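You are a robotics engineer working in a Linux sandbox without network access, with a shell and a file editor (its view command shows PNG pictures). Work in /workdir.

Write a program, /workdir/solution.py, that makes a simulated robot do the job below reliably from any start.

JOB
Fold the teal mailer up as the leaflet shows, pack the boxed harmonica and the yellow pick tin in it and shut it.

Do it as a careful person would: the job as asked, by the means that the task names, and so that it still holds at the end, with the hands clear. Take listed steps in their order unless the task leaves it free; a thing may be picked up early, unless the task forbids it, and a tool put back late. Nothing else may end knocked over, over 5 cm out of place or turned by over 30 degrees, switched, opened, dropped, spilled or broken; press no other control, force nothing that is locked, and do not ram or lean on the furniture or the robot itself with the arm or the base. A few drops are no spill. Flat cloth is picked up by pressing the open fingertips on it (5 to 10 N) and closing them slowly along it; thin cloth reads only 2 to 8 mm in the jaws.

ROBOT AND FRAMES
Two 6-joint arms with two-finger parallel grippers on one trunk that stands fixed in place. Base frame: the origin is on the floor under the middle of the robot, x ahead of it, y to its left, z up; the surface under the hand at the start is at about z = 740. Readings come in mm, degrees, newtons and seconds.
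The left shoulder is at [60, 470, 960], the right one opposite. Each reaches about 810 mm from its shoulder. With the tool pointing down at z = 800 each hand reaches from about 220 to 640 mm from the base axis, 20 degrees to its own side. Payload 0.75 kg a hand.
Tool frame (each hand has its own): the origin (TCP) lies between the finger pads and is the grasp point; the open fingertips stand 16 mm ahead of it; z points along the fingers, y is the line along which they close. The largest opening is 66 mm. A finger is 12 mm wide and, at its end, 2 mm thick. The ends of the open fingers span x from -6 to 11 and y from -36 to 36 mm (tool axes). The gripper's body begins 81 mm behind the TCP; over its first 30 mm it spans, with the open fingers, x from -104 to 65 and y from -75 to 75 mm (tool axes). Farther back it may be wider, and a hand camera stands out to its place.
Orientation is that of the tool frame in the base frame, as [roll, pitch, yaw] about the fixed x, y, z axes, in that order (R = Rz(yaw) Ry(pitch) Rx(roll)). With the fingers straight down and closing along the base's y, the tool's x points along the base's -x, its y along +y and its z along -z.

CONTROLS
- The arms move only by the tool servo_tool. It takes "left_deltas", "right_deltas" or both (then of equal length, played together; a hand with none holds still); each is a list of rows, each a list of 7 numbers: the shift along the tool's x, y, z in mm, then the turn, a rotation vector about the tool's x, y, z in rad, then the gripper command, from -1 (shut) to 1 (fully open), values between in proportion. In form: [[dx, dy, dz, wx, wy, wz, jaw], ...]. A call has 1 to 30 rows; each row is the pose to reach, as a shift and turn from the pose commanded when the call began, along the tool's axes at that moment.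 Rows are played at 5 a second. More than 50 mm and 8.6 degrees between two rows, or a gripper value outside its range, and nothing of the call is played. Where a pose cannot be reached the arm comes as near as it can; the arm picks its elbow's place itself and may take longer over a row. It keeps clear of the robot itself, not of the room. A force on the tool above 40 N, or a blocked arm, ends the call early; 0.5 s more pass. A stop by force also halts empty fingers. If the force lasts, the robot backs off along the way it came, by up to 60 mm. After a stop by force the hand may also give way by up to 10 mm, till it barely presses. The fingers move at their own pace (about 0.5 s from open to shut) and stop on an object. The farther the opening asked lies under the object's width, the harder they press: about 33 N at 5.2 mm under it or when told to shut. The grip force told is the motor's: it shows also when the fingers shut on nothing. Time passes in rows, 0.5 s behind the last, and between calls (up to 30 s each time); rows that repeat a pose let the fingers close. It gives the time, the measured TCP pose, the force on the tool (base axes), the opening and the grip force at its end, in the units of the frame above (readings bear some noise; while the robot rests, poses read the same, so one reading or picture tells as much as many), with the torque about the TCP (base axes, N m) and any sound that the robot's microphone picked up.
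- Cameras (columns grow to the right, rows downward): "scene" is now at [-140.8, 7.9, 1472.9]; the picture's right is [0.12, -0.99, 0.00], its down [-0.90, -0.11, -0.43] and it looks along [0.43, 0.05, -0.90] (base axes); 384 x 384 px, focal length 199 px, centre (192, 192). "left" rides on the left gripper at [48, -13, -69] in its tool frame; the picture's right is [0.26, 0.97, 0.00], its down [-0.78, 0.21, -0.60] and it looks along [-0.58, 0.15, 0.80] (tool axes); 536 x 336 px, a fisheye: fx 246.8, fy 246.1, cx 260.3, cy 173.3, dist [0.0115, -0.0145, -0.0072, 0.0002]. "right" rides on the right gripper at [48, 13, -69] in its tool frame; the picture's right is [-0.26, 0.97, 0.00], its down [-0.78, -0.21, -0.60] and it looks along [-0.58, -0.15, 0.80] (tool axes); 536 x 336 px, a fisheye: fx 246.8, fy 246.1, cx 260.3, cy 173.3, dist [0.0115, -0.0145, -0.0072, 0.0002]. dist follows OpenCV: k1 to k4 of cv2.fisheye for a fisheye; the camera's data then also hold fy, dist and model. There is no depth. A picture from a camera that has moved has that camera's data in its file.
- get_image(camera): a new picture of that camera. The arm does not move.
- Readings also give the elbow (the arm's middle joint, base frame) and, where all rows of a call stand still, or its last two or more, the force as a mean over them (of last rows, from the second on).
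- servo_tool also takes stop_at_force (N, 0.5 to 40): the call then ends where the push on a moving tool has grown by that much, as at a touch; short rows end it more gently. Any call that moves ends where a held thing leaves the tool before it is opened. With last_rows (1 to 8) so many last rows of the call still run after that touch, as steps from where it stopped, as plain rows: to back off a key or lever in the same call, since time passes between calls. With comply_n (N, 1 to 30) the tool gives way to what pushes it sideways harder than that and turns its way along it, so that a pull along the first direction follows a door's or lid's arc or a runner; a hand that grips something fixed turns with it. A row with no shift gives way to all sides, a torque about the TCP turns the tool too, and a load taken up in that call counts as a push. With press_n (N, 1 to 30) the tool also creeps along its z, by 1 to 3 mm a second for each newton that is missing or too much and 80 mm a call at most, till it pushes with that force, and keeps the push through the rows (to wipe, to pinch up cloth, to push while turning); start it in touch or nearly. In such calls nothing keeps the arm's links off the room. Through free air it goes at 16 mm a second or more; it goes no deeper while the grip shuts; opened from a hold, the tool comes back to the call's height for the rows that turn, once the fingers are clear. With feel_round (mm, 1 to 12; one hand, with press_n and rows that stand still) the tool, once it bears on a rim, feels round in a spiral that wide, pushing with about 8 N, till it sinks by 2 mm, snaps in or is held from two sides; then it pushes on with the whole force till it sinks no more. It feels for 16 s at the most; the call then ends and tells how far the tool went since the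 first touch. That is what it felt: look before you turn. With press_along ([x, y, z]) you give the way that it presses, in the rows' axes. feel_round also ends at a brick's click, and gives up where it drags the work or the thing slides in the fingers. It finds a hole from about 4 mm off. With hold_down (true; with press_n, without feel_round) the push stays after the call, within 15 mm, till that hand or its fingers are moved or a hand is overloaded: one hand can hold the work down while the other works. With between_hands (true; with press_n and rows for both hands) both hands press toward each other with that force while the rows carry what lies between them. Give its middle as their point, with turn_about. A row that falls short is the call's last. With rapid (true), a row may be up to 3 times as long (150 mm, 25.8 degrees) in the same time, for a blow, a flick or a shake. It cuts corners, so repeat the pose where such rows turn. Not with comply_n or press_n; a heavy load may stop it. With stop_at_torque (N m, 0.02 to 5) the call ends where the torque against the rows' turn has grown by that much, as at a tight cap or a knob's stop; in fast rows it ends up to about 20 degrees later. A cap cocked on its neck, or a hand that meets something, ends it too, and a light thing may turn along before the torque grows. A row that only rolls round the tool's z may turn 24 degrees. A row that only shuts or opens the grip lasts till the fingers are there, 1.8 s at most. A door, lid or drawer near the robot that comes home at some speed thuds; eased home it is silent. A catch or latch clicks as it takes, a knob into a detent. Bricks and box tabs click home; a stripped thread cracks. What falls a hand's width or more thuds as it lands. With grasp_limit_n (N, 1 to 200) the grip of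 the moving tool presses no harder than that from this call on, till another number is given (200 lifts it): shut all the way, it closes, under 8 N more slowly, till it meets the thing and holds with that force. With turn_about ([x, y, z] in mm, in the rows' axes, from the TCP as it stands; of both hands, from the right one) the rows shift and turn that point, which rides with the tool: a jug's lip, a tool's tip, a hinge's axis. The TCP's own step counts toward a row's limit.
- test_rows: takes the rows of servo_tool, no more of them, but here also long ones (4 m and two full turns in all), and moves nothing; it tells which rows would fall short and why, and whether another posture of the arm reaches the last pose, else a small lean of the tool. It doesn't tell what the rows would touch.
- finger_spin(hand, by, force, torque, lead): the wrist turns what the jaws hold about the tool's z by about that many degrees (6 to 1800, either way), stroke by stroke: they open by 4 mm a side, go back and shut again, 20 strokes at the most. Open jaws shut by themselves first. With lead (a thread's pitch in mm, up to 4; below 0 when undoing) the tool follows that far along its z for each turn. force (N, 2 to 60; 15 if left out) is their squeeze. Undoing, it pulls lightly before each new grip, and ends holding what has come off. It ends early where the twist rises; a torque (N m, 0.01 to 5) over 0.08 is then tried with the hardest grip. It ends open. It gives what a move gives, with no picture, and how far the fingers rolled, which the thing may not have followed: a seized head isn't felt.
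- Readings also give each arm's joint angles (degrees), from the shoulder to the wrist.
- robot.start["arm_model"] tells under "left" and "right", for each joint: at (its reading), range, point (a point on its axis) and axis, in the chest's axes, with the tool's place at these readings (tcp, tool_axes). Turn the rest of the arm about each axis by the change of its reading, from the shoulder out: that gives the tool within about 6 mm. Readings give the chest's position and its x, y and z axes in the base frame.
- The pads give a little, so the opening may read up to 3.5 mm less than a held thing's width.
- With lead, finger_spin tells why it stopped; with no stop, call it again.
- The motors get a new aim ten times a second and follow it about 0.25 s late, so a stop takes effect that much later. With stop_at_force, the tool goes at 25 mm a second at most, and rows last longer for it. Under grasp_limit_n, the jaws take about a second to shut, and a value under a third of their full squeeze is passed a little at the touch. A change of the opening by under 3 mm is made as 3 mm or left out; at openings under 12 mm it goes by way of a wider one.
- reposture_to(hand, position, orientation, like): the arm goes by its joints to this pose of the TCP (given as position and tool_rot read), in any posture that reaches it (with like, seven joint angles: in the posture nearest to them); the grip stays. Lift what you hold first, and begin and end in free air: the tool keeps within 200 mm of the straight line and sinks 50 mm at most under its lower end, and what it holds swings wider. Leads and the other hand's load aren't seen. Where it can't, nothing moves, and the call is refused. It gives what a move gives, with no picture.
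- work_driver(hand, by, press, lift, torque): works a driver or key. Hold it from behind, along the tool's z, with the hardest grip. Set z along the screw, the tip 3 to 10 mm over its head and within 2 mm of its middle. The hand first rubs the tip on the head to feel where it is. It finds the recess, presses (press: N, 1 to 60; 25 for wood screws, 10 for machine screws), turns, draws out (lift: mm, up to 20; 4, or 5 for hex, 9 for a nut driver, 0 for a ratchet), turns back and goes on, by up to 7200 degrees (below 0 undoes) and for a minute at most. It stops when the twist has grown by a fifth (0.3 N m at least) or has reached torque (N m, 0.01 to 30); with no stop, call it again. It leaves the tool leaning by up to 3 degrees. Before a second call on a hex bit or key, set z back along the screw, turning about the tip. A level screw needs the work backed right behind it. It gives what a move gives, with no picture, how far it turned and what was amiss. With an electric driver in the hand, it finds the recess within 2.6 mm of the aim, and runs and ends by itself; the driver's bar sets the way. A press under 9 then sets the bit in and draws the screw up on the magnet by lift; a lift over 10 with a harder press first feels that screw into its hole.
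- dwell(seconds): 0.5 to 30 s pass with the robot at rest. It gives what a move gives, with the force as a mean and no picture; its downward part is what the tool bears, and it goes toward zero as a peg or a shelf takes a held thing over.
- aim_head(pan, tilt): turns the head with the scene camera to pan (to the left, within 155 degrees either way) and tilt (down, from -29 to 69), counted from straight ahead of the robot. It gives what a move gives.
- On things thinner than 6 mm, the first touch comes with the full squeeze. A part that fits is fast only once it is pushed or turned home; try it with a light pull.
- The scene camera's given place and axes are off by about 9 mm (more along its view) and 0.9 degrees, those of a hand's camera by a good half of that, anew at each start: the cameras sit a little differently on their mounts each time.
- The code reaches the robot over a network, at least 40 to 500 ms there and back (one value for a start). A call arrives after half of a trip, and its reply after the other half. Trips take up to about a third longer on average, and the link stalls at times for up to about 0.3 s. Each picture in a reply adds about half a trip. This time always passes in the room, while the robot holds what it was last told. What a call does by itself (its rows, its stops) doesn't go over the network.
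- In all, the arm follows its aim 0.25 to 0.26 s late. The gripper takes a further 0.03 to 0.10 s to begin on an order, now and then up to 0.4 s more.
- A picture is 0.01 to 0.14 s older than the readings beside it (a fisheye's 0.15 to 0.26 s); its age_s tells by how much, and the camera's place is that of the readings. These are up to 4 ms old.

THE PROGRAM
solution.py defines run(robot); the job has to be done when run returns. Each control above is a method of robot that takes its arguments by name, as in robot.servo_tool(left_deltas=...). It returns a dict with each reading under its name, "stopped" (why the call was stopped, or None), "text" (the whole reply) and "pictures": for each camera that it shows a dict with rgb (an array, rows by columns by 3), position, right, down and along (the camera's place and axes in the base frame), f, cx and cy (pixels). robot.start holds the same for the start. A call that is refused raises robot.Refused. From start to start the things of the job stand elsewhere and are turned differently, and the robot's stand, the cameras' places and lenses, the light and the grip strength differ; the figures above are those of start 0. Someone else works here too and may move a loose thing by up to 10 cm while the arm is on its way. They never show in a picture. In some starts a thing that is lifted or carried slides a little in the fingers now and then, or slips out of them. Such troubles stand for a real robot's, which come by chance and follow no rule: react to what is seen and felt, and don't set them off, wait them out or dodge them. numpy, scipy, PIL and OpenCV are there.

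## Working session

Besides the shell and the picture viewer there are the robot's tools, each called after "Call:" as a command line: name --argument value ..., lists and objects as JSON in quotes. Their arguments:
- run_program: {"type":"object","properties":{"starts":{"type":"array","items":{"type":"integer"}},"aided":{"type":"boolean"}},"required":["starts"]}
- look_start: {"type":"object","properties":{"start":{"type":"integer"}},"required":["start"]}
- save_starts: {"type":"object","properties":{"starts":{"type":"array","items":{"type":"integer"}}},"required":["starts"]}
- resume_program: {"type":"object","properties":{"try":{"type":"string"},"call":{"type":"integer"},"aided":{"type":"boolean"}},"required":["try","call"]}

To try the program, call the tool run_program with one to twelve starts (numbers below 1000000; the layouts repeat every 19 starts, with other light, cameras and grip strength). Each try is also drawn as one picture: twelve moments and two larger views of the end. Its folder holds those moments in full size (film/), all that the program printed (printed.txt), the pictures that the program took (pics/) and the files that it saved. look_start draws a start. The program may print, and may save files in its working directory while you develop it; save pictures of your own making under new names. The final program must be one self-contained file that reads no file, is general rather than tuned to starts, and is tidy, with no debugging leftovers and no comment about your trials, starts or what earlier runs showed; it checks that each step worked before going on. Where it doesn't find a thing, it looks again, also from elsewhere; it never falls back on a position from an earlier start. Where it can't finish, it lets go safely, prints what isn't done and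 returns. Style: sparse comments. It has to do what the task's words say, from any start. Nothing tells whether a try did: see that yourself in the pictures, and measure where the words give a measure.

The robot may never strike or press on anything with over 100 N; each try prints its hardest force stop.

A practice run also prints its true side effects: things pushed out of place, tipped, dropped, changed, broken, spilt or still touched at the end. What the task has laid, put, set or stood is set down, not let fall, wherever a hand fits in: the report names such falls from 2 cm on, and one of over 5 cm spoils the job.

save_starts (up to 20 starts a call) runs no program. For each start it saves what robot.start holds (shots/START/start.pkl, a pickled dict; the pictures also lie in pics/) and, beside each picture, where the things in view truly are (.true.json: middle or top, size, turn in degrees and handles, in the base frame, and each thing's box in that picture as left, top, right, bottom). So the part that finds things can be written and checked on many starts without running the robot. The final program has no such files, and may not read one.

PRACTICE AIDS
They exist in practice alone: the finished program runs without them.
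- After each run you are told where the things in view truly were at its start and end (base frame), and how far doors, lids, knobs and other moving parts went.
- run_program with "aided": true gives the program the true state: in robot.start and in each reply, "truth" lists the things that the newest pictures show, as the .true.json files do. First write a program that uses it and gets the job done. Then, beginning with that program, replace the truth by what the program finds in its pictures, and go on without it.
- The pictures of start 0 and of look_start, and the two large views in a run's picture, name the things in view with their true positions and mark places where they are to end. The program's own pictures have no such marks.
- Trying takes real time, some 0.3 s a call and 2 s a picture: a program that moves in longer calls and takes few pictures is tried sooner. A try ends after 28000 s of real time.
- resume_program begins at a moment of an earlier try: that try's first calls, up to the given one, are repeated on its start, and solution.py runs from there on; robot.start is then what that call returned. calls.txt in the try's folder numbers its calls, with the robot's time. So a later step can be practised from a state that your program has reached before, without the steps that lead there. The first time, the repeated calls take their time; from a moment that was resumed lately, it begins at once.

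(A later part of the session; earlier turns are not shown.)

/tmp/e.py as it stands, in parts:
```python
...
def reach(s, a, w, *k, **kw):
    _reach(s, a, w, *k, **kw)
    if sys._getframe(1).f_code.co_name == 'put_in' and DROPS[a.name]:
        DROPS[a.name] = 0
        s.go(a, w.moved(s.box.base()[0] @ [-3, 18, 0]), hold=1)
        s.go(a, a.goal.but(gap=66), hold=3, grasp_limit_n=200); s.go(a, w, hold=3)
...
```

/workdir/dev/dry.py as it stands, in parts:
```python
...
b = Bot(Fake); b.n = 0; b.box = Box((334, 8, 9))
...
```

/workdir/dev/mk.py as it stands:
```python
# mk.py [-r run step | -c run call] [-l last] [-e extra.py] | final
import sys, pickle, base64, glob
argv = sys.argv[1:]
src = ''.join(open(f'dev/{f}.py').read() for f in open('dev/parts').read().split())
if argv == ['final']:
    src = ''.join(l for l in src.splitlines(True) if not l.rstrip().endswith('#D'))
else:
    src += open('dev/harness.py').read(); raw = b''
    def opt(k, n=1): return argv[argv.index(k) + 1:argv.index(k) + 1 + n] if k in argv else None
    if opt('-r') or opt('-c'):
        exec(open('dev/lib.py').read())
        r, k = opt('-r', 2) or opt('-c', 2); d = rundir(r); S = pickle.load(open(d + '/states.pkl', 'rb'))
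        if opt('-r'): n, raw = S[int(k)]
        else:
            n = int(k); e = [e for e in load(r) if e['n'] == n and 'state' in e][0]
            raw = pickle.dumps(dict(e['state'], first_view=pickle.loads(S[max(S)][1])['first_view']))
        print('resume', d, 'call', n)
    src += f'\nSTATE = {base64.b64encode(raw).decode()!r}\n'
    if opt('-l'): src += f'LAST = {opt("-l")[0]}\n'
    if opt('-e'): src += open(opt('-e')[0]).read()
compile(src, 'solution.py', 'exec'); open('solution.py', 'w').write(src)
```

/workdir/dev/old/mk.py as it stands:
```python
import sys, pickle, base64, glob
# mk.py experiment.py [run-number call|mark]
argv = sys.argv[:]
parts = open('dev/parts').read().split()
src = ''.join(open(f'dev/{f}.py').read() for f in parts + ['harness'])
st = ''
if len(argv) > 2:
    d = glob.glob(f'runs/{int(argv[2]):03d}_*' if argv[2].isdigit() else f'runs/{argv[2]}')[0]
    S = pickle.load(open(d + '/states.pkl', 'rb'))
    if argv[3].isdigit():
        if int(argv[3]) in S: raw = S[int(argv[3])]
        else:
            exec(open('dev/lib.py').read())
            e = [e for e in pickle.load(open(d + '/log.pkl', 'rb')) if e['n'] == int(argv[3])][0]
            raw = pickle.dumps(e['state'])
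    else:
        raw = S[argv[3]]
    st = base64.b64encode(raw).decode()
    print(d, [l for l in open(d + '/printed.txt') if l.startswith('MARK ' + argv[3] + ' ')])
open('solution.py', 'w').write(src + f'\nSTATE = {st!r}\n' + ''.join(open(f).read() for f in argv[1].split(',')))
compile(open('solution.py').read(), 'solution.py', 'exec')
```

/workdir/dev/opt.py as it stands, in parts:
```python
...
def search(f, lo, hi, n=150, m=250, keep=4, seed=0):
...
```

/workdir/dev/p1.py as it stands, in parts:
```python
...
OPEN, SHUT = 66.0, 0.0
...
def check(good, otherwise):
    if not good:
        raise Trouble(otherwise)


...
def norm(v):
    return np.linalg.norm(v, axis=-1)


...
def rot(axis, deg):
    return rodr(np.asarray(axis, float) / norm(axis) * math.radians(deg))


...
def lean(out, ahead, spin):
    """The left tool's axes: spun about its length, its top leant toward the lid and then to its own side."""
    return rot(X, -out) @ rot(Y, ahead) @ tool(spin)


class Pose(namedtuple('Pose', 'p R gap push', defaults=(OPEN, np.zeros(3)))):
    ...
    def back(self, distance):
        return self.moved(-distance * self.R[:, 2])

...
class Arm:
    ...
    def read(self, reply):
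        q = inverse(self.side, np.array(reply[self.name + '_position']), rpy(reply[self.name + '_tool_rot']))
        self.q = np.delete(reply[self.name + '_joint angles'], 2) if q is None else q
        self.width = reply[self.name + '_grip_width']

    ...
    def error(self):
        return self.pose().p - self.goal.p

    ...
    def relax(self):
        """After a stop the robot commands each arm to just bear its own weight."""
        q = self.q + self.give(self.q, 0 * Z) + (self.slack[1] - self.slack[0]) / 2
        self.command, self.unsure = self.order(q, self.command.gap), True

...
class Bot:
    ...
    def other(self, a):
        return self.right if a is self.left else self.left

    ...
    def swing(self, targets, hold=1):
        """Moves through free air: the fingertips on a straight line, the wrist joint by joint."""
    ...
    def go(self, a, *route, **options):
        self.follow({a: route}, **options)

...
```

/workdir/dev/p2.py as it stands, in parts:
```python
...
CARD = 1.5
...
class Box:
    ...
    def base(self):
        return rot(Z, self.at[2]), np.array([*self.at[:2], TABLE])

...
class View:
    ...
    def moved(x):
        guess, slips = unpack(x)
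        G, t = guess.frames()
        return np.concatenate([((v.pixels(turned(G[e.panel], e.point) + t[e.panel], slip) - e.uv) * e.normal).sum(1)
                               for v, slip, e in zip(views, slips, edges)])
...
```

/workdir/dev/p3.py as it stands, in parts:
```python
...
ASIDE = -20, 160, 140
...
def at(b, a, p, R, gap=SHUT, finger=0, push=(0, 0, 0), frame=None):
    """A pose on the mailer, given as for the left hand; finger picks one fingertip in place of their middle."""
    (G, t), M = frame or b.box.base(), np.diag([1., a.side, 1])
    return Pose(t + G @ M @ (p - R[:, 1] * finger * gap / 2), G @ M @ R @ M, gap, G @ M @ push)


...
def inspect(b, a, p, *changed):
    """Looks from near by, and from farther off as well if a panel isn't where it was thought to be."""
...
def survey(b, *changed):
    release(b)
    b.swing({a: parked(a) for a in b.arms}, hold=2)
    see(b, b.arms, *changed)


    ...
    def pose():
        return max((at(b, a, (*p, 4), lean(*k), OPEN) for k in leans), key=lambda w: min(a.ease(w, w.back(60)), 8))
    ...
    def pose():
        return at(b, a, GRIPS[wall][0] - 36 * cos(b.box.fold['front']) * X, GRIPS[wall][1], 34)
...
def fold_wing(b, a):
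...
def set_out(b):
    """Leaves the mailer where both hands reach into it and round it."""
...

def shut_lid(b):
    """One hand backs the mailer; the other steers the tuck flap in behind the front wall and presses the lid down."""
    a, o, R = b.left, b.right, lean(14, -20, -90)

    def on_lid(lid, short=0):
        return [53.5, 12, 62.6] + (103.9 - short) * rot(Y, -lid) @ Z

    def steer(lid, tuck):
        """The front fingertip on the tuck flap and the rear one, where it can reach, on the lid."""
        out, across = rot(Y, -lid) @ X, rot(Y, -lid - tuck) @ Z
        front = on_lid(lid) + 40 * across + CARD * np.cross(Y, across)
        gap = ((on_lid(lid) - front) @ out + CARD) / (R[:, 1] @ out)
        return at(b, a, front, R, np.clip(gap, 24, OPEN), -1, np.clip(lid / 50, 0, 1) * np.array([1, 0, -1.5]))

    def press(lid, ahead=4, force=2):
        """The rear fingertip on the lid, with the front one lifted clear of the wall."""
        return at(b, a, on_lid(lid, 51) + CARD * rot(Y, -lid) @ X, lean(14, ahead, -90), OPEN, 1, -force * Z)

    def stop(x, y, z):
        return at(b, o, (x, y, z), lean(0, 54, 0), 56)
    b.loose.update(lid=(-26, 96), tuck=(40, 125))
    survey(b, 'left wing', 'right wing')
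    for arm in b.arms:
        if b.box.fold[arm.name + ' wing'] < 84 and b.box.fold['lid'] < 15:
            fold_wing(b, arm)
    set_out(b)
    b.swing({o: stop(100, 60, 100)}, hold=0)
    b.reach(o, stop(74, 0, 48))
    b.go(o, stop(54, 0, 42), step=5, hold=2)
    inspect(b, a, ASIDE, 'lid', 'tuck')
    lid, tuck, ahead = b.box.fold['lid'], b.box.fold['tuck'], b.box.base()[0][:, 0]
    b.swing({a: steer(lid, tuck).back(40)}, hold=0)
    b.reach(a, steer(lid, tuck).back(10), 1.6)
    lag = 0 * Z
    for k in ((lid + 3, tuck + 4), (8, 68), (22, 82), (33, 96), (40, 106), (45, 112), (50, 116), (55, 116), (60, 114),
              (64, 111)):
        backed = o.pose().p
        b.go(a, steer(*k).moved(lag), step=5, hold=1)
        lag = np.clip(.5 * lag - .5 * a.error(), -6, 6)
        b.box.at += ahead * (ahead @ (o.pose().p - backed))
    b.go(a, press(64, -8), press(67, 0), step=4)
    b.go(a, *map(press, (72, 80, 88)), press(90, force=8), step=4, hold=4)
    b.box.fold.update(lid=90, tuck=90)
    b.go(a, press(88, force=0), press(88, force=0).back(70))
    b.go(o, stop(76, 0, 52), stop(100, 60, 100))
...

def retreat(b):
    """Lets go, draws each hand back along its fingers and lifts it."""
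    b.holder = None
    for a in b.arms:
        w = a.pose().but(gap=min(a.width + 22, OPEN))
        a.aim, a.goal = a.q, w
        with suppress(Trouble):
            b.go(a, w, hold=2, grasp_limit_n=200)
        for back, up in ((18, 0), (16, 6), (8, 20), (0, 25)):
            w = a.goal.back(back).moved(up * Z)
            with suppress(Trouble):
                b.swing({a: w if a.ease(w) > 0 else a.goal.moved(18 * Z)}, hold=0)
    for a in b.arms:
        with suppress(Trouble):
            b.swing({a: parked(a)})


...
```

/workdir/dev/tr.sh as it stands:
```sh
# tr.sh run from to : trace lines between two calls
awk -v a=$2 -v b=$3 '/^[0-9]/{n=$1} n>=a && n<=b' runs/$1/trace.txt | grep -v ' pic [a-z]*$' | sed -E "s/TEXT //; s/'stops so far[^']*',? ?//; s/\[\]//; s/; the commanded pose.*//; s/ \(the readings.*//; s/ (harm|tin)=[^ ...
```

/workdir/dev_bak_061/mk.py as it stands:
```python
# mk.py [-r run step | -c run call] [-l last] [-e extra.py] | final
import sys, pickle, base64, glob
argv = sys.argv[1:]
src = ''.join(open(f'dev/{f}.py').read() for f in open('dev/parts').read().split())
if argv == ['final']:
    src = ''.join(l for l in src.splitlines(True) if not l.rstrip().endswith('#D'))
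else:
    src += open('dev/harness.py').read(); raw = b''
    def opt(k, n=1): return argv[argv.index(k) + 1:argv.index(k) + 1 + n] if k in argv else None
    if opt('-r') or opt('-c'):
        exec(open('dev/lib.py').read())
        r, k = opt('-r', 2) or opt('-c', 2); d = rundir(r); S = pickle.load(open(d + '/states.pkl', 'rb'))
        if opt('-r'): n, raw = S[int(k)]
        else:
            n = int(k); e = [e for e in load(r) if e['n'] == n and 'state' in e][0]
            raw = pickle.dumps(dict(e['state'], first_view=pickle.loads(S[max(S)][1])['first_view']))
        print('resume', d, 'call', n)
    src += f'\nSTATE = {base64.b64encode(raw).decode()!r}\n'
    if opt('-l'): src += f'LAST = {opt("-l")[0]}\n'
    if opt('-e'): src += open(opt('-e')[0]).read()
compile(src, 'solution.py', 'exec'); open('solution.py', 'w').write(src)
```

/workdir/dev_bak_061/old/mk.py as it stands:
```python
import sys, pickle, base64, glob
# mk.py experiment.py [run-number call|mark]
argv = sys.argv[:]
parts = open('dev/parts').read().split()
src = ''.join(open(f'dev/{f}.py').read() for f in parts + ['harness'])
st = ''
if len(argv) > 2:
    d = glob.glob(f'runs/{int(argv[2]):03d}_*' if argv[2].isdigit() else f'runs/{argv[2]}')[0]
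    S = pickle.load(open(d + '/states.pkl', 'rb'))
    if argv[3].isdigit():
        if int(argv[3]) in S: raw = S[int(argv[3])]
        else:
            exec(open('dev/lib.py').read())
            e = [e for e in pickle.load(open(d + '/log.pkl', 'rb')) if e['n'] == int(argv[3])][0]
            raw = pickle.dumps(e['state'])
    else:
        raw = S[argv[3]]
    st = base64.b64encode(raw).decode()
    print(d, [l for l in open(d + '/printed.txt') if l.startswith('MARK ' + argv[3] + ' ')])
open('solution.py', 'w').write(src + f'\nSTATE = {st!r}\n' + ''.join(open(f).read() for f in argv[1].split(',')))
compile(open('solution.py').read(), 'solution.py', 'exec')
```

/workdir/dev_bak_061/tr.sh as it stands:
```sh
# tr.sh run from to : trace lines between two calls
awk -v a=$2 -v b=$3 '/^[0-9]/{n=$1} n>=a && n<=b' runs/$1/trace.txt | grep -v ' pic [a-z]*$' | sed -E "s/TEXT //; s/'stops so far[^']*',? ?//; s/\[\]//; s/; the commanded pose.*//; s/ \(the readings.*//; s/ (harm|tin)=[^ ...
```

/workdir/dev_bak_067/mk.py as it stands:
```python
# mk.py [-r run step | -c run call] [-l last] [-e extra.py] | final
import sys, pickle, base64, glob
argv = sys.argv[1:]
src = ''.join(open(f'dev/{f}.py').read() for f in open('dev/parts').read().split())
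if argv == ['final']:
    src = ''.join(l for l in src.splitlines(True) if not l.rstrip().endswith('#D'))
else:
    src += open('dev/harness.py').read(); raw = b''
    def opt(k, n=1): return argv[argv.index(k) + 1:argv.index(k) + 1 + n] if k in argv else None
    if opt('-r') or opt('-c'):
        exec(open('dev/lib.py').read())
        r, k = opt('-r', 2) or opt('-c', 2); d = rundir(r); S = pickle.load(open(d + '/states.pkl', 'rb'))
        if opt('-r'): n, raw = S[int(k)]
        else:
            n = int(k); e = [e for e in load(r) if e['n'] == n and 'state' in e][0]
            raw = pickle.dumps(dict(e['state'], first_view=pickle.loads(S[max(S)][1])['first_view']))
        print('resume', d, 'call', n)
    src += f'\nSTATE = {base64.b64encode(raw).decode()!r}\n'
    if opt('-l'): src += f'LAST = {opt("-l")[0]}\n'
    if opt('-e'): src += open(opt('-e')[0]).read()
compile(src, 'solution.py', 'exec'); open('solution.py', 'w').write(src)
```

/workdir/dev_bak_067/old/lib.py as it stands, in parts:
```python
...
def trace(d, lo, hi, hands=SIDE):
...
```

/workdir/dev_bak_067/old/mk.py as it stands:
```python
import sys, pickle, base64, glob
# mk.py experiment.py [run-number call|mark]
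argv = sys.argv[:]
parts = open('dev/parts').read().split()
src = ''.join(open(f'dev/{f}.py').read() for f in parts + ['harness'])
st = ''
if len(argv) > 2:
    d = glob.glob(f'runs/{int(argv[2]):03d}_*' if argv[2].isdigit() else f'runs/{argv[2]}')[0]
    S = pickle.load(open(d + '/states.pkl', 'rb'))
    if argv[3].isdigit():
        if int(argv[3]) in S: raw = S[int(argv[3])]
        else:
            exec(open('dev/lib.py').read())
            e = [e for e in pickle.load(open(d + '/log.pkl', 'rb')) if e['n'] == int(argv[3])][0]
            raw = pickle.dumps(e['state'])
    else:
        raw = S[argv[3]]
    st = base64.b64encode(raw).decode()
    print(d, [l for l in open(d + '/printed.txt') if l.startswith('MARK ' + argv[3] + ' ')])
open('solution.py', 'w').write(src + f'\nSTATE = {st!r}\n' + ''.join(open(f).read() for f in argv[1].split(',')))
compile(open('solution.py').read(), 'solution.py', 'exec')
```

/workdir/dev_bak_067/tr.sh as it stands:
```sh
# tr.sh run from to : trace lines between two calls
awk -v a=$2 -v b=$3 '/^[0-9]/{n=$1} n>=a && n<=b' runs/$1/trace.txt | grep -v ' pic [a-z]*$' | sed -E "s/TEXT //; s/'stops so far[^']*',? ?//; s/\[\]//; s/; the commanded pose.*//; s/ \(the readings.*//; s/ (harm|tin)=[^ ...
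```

View /workdir/v/a.png

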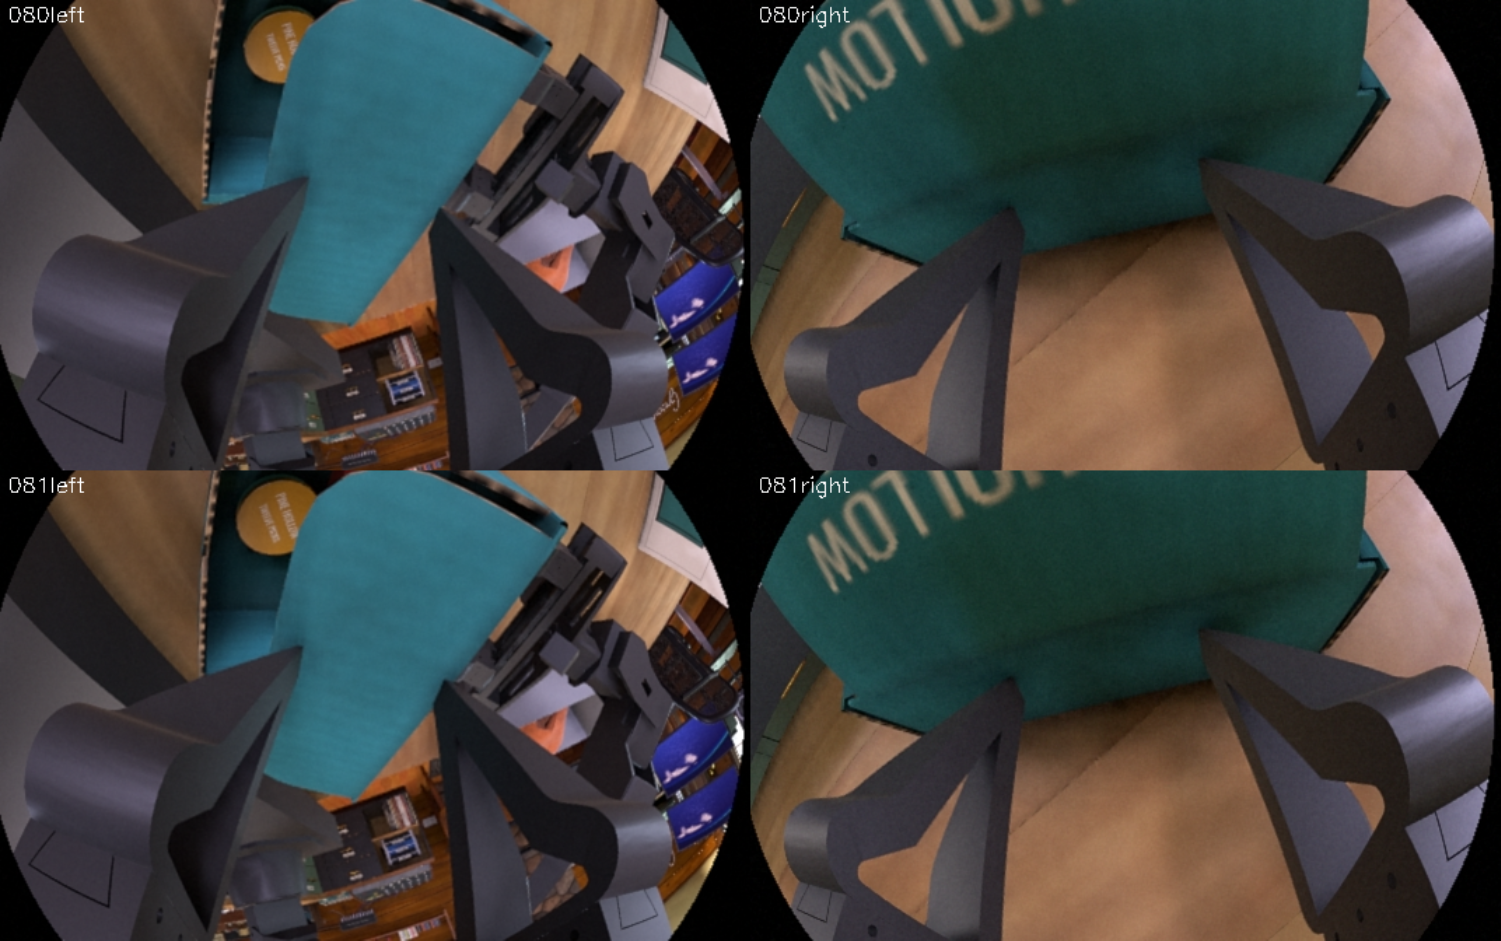

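```bash
cd /workdir && mkdir -p dev_bak_v2 && cp dev/p?.py dev_bak_v2/ && python3 - <<'E'
s=open('dev/p3.py').read()
i=s.index('def shut_lid(b):'); j=s.index('def retreat(b):')
new='''def on_lid(lid, short=0):
    return [53.5, 12, 62.6] + (103.9 - short) * rot(Y, -lid) @ Z


def tuck_in(b, a):
    """Steers the tuck flap in behind the front wall, while the other hand backs the mailer."""
    def steer(lid, tuck):
        """The front fingertip on the flap; the rear one passes wide of the crease and then closes in on the lid."""
        R, out, across = lean(14, -20, -90), rot(Y, -lid) @ X, rot(Y, -lid - tuck) @ Z
        front = on_lid(lid) + 40 * across + CARD * np.cross(Y, across)
        gap = ((on_lid(lid) - front) @ out + CARD) / (R[:, 1] @ out) + np.interp(lid + tuck, [124, 131], [15, 0])
        return at(b, a, front, R, np.clip(gap, 24, OPEN), -1, np.clip(lid / 50, 0, 1) * np.array([1, 0, -1.5]))
    o, lid, tuck, ahead = b.other(a), b.box.fold['lid'], b.box.fold['tuck'], b.box.base()[0][:, 0]
    way = [(lid + 3, lid + tuck + 7), (8, 76), (22, 104), (31, 124), (34, 131), (40, 146), (45, 157), (50, 166),
           (55, 171), (60, 174), (64, 175)]
    b.swing({a: steer(lid, tuck).back(40)}, hold=0)
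    b.reach(a, steer(lid, tuck).back(10), 1.6)
    lag = 0 * Z
    for down, both in way:
        if both >= way[0][1]:
            down, backed = max(down, min(lid + 3, 54)), o.pose().p
            b.go(a, steer(down, both - down).moved(lag), step=5, hold=1)
            check(norm(a.error()) < 13, 'the lid has caught')
            lag = np.clip(.5 * lag - .5 * a.error(), -6, 6)
            b.box.at += ahead * (ahead @ (o.pose().p - backed))
    b.box.fold.update(lid=64, tuck=105)


def shut_lid(b):
    a, o = b.arms

    def press(lid, ahead=4, force=2):
        """The rear fingertip on the lid, with the front one lifted clear of the wall."""
        return at(b, a, on_lid(lid, 51) + CARD * rot(Y, -lid) @ X, lean(14, ahead, -90), OPEN, 1, -force * Z)

    def stop(x, y, z):
        return at(b, o, (x, y, z), lean(0, 54, 0), 56)
    b.loose.update(lid=(-26, 96), tuck=(40, 125))
    survey(b, 'left wing', 'right wing')
    # A lid that is part way down leaves no room to take the mailer by a wall.
    if b.box.fold['lid'] < 12:
        for arm in b.arms:
            if b.box.fold[arm.name + ' wing'] < 84:
                fold_wing(b, arm)
        set_out(b)
    b.swing({o: stop(100, 60, 100)}, hold=0)
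    b.reach(o, stop(74, 0, 48))
    b.go(o, stop(54, 0, 42), step=5, hold=2)
    inspect(b, a, ASIDE, 'lid', 'tuck')
    if b.box.fold['lid'] < 66:
        tuck_in(b, a)
        b.go(a, press(64, -8), press(67, 0), step=4)
    else:
        b.swing({a: press(b.box.fold['lid']).back(40)})
    b.go(a, *[press(lid) for lid in (72, 80, 88) if lid > b.box.fold['lid']], press(90, force=8), step=4, hold=4)
    b.box.fold.update(lid=90, tuck=90)
    b.go(a, press(88, force=0), press(88, force=0).back(70))
    b.go(o, stop(76, 0, 52), stop(100, 60, 100))
    survey(b, 'lid')
    check(b.box.fold['lid'] > 85, 'the lid does not stay shut')


'''
open('dev/p3.py','w').write(s[:i]+new+s[j:])
E
python3 dev/dry.py 'FING=True; LIM=6; steps(12,12)'; python3 dev/mk.py -r 078_start50 12
```

```text
pried front 11
pried left back ear 11
pried left back ear 22
== 12 shut the lid
338 shut_lid:1620 r 7 {'r:f+/back': -3, 'r:f-/back': -1, 'r:cam/lid': 4}
341 tuck_in:1589 l 3 {'l:f-/tuck': -2}
342 tuck_in:1594 l 4 {'l:f-/tuck': -2}
343 tuck_in:1594 l 11 {'l:f+/tuck': -3}
344 tuck_in:1594 l 9 {'l:f+/tuck': -5}
353 shut_lid:1624 l 5 {'l:f+/lid': -2, 'l:f-/tuck': 2}
354 shut_lid:1627 l 11 {'l:f+/lid': -4}
355 shut_lid:1629 l 5 {'l:f+/lid': 0}
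resume runs/078_start50 call 473
```

```bash
cd /workdir && cat > dev/x_again.py <<'E'
_main = main
def main(b):
    for a in b.arms: a.relax()
    b.loose.update(lid=(-26, 96), tuck=(40, 125))
    survey(b, *b.loose)
    _main(b)
E
python3 dev/mk.py -r 078_start50 12 -e dev/x_again.py
```

```text
resume runs/078_start50 call 473
```

Call:
resume_program --try "077_start50" --call 526 --aided true

```text
start 50: the program ran to its end; ended at 1263 s after 34 calls; force stops 1, the hardest at 40 N; side effects: none; picture: runs/082_start50/film.png
truly, at the start (base frame, mm): teal mailer middle [342.0, -42.0, 741.0], turned -57.0 degrees; boxed harmonica middle [428.0, 423.0, 750.0], turned 67.0 degrees; teal mailer inside top [345.0, -40.0, 743.0], turned -57.0 degrees; yellow pick tin middle [335.0, -280.0, 748.0], turned -90.0 degrees; teal mailer left back ear middle [353.0, 93.0, 741.0], turned to 0.0 degrees (shut 90.0, open 0.0); teal mailer left wall top middle [259.0, 86.0, 741.0], turned to 0.0 degrees (shut 90.0, open 0.0); teal mailer left outer wall middle [278.0, 58.0, 741.0], turned to -0.0 degrees (shut 90.0, open 0.0); teal mailer left inner wall middle [241.0, 114.0, 741.0], turned to 0.0 degrees (shut 90.0, open 0.0); teal mailer left lid wing middle [429.0, 131.0, 741.0], turned to 0.0 degrees (shut 90.0, open 0.0); teal mailer front wall middle [271.0, -87.0, 741.0], turned to 0.0 degrees (shut 90.0, open 0.0); teal mailer right front ear middle [331.0, -178.0, 741.0], turned to -0.0 degrees (shut 90.0, open 0.0); teal mailer right outer wall middle [406.0, -143.0, 741.0], turned to -0.0 degrees (shut 90.0, open 0.0); teal mailer back wall middle [413.0, 3.0, 741.0], turned to -0.0 degrees (shut 90.0, open 0.0); teal mailer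 right wall top middle [424.0, -171.0, 741.0], turned to 0.0 degrees (shut 90.0, open 0.0); teal mailer lid middle [482.0, 47.0, 741.0], turned to -0.0 degrees (shut 90.0, open 0.0); teal mailer left front ear middle [214.0, 4.0, 741.0], turned to -0.0 degrees (shut 90.0, open 0.0)
truly, at the end (base frame, mm): teal mailer right wall top middle [273.0, -144.0, 802.0], turned to 91.0 degrees (shut 90.0, open 0.0); teal mailer right outer wall middle [271.0, -147.0, 772.0], turned to 89.5 degrees (shut 90.0, open 0.0); teal mailer right lid wing middle [279.0, -136.0, 778.0], turned to 94.8 degrees (shut 90.0, open 0.0); teal mailer right inner wall middle [275.0, -141.0, 772.0], turned to 88.3 degrees (shut 90.0, open 0.0); teal mailer lid middle [320.0, -73.0, 800.0], turned to 91.5 degrees (shut 90.0, open 0.0); teal mailer back wall middle [364.0, -102.0, 772.0], turned to 91.1 degrees (shut 90.0, open 0.0); teal mailer front wall middle [275.0, -43.0, 772.0], turned to 89.4 degrees (shut 90.0, open 0.0); orange t-shirt middle [556.0, -435.0, 776.0], its own corners (two of the hem, then the upper outer ends) [[560.0, -514.0, 745.0], [552.0, -442.0, 745.0], [654.0, -386.0, 745.0], [479.0, -490.0, 745.0]], the middle of its top edge [579.0, -351.0, 749.0], 20% lying open; teal mailer left wall top middle [367.0, -2.0, 803.0], turned to 89.8 degrees (shut 90.0, open 0.0); shirt basket middle [565.0, -438.0, 785.0], turned 0.0 degrees; teal mailer left outer wall middle [369.0, 1.0, 772.0], turned to 89.5 degrees (shut 90.0, open 0.0); teal mailer left inner wall middle [365.0, -5.0, 773.0], turned to 89.5 degrees (shut 90.0, open 0.0)
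truly, parts that move: teal mailer left back ear turns from 90 (shut) to 0 (open) degrees: 0 at the start, -33.6 to 142.1 on the way, 89.5 at the end; teal mailer left wall top turns from 90 (shut) to 0 (open) degrees: 0 at the start, 0 to 99.3 on the way, 89.8 at the end; teal mailer left outer wall turns from 90 (shut) to 0 (open) degrees: -0 at the start, -0 to 90.4 on the way, 89.5 at the end; teal mailer left inner wall turns from 90 (shut) to 0 (open) degrees: 0 at the start, 0 to 108.2 on the way, 89.5 at the end; teal mailer left lid wing turns from 90 (shut) to 0 (open) degrees: 0 at the start, 0 to 161.2 on the way, 94.6 at the end; teal mailer front wall turns from 90 (shut) to 0 (open) degrees: 0 at the start, 0 to 146.7 on the way, 89.4 at the end; teal mailer right front ear turns from 90 (shut) to 0 (open) degrees: -0 at the start, -27.9 to 154.5 on the way, 89.5 at the end; teal mailer right outer wall turns from 90 (shut) to 0 (open) degrees: -0 at the start, -0 to 90.5 on the way, 89.5 at the end
END
```

```bash
cd /workdir; D=$(ls runs | tail -1); bash dev/tr.sh $D 0 999 | head -90
```

```text
474 survey:950 l3:-148,292,241 e-2,2,1 w66.1 r3:144,-214,240 e-1,-3,0 w65.5 B=90 BASKET=565/-438/0 F=91 Lbe=90 Lfe=90 Li=86 Lo=90 Lt=93 Lw=95 Rbe=90 Rfe=90 Ri=88 Ro=90 Rt=91 Rw=95 box=320/-7
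   # see 2 far16 302/305-1 329,-72,-33 jump 18,-37,-3 err 9,2,0 *F=89(91) *B=90(90) *lid=49(48) *tuck=56(56) *Lw=94(95) *Rw=95(95)
== 12 shut the lid (after call 476)
477 survey:950 l3:-197,306,239 e-2,2,-1 w66.1 r3:121,-184,243 e1,-1,3 w65.5 
   # see 2 far16 298/301-1 329,-71,-33 jump 0,0,0 err 9,3,0 *Lw=95(95) *Rw=95(95)
480 shut_lid:1618 r25:105,-56,107 e5,4,7 w55.7 Lt=90 
481 shut_lid:1619 r5:79,4,54 e5,4,6 w55.7 Li=90 
482 settle:353 r1:75,2,49 e1,2,1 w55.7 
483 settle:353 r1:74,2,49 e0,2,1 w55.7 
484 shut_lid:1620 r7:56,0,39 e2,0,-3 w55.7 box=319/-74/-33/0/0 
485 shut_lid:1621 l11:-21,160,136 e-1,0,-4 w66.1 box=319/-73/-33/0/0 
486 shut_lid:1621 pic left
   # see 1 far16 129/129-0 327,-71,-33 jump -2,1,0 err 8,2,0 *lid=48(48) *tuck=55(56)
487 tuck_in:1588 l14:-52,23,163 e-1,0,-6 w52.9 box=318/-73/-33/0/0 
488 tuck_in:1589 l3:-40,20,138 e1,4,-5 w52.9 
489 settle:353 l1:-39,20,137 e3,4,-5 w52.9 
490 settle:353 l1:-40,19,136 e2,3,-6 w52.9 
491 settle:353 l1:-42,16,143 e0,-1,0 w52.9 
492 tuck_in:1594 l5:-42,15,123 e-3,0,-2 w56.0 lid=51 tuck=62 
493 tuck_in:1594 l4:-35,10,118 e-3,-5,0 w62.4 box=318/-74/-33/1/0 lid=52 tuck=70 
494 tuck_in:1594 l3:-35,11,113 e-1,-6,2 w48.2 box=318/-73/-34/0/0 tuck=79 
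495 tuck_in:1594 l4:-33,10,104 e-7,-8,1 w48.2 box=318/-73/-34/1/0 lid=54 tuck=87 
496 tuck_in:1594 l3:-27,10,98 e-8,-9,-1 w48.2 box=319/-74/-34/1/0 tuck=98 
497 tuck_in:1594 l3:-22,11,98 e-9,-9,1 w43.7 box=319/-74/-34/3/3 lid=58 tuck=103 
498 tuck_in:1594 l3:-22,11,90 e-8,-9,0 w47.0 box=321/-75/-34/1/0 lid=60 tuck=110 
499 tuck_in:1594 l3:-20,12,83 e-6,-8,-1 w50.4 box=321/-75/-34/0/0 lid=64 tuck=111 
500 tuck_in:1594 l3:-22,12,78 e-7,-9,0 w53.8 box=322/-75/-34/0/0 lid=67 tuck=107 
501 shut_lid:1624 l6:-30,8,85 e-2,-4,0 w66.1 box=320/-73/-34/0/0 tuck=104 
502 shut_lid:1627 l11:-34,9,65 e-2,-3,-1 w65.8 F=89 lid=92 tuck=88 
503 shut_lid:1629 l5:-29,27,136 e-2,-3,0 w66.1 
504 shut_lid:1630 r6:100,-60,98 e0,0,-2 w55.7 
505 survey:950 l27:-193,302,242 e3,-3,2 w66.1 r27:115,-184,237 e-2,-1,-3 w65.5 
   # see 2 far16 288/289-0 329,-71,-33 jump -1,2,0 err 9,2,1 *lid=92(92)
```

```bash
cd /workdir; python3 - <<'E'
import glob,re,numpy as np
for f in sorted(glob.glob('runs/*/trace.txt')):
    if int(f[5:8])<58: continue
    t=open(f).read()
    if '== 12' not in t: continue
    L=[l for l in t.split('== 12')[1].split('\n') if (' shut_lid:' in l or 'tuck_in' in l) and re.search(r' l\d+:',l)]
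    E=np.array([[int(x) for x in re.search(r' e(\S+)',l)[1].split(',')] for l in L[3:13] if ' e' in l])
    print(f[5:16],E.min(0),E.max(0),end=' | ')
s=open('dev/p3.py').read()
old=s[s.index("            check(norm(a.error()) < 13, 'the lid has caught')"):s.index("    b.box.fold.update(lid=64, tuck=105)")]
new='''            gave = ahead @ (o.pose().p - backed)
            check(a.error()[2] < 12 and gave < 8, 'the lid has caught')
            lag = np.clip(.5 * lag - .5 * a.error(), -6, 6)
            b.box.at += gave * ahead
'''
open('dev/p3.py','w').write(s.replace(old,new))
E
python3 dev/mk.py -r 078_start50 12
```

```text
058_start10 [0 0 0] [4 4 5] | 058_start14 [ 2 -1  2] [6 4 7] | 060_start26 [-1 -2 -2] [2 3 3] | 060_start27 [ 1 -3  1] [6 6 7] | 060_start31 [ 0 -2  0] [4 3 5] | 060_start35 [-2 -3  1] [0 0 5] | 061_start19 [-1 -3  2] [ 2 -1  7] | 061_start23 [ 0 -1 -1] [2 4 4] | 061_start25 [ 1 -1  1] [3 3 6] | 061_start28 [1 0 1] [3 2 4] | 061_start30 [-1 -1  0] [3 1 5] | 061_start36 [-4  0 -2] [2 2 4] | 062_start37 [-1 -3  0] [3 0 7] | 064_start21 [ 1 -4  1] [3 1 5] | 064_start29 [ 1 -4 -1] [3 2 5] | 064_start32 [ 1 -1  0] [4 4 6] | 064_start33 [-2  1 -3] [1 2 3] | 064_start34 [ 1 -3  1] [3 3 4] | 064_start37 [-2 -1 -1] [3 4 5] | 066_start37 [2 0 2] [4 3 6] | 078_start50 [ 0 -2 -1] [3 1 6] | 082_start50 [-9 -9 -2] [-1  0  2] | resume runs/078_start50 call 473
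```

```bash
cd /workdir && python3 dev/dry.py 'LIM=4; steps(12,12)' | tail -3; python3 dev/mk.py
```

```text
pried left back ear 11
pried left back ear 22
== 12 shut the lid
```

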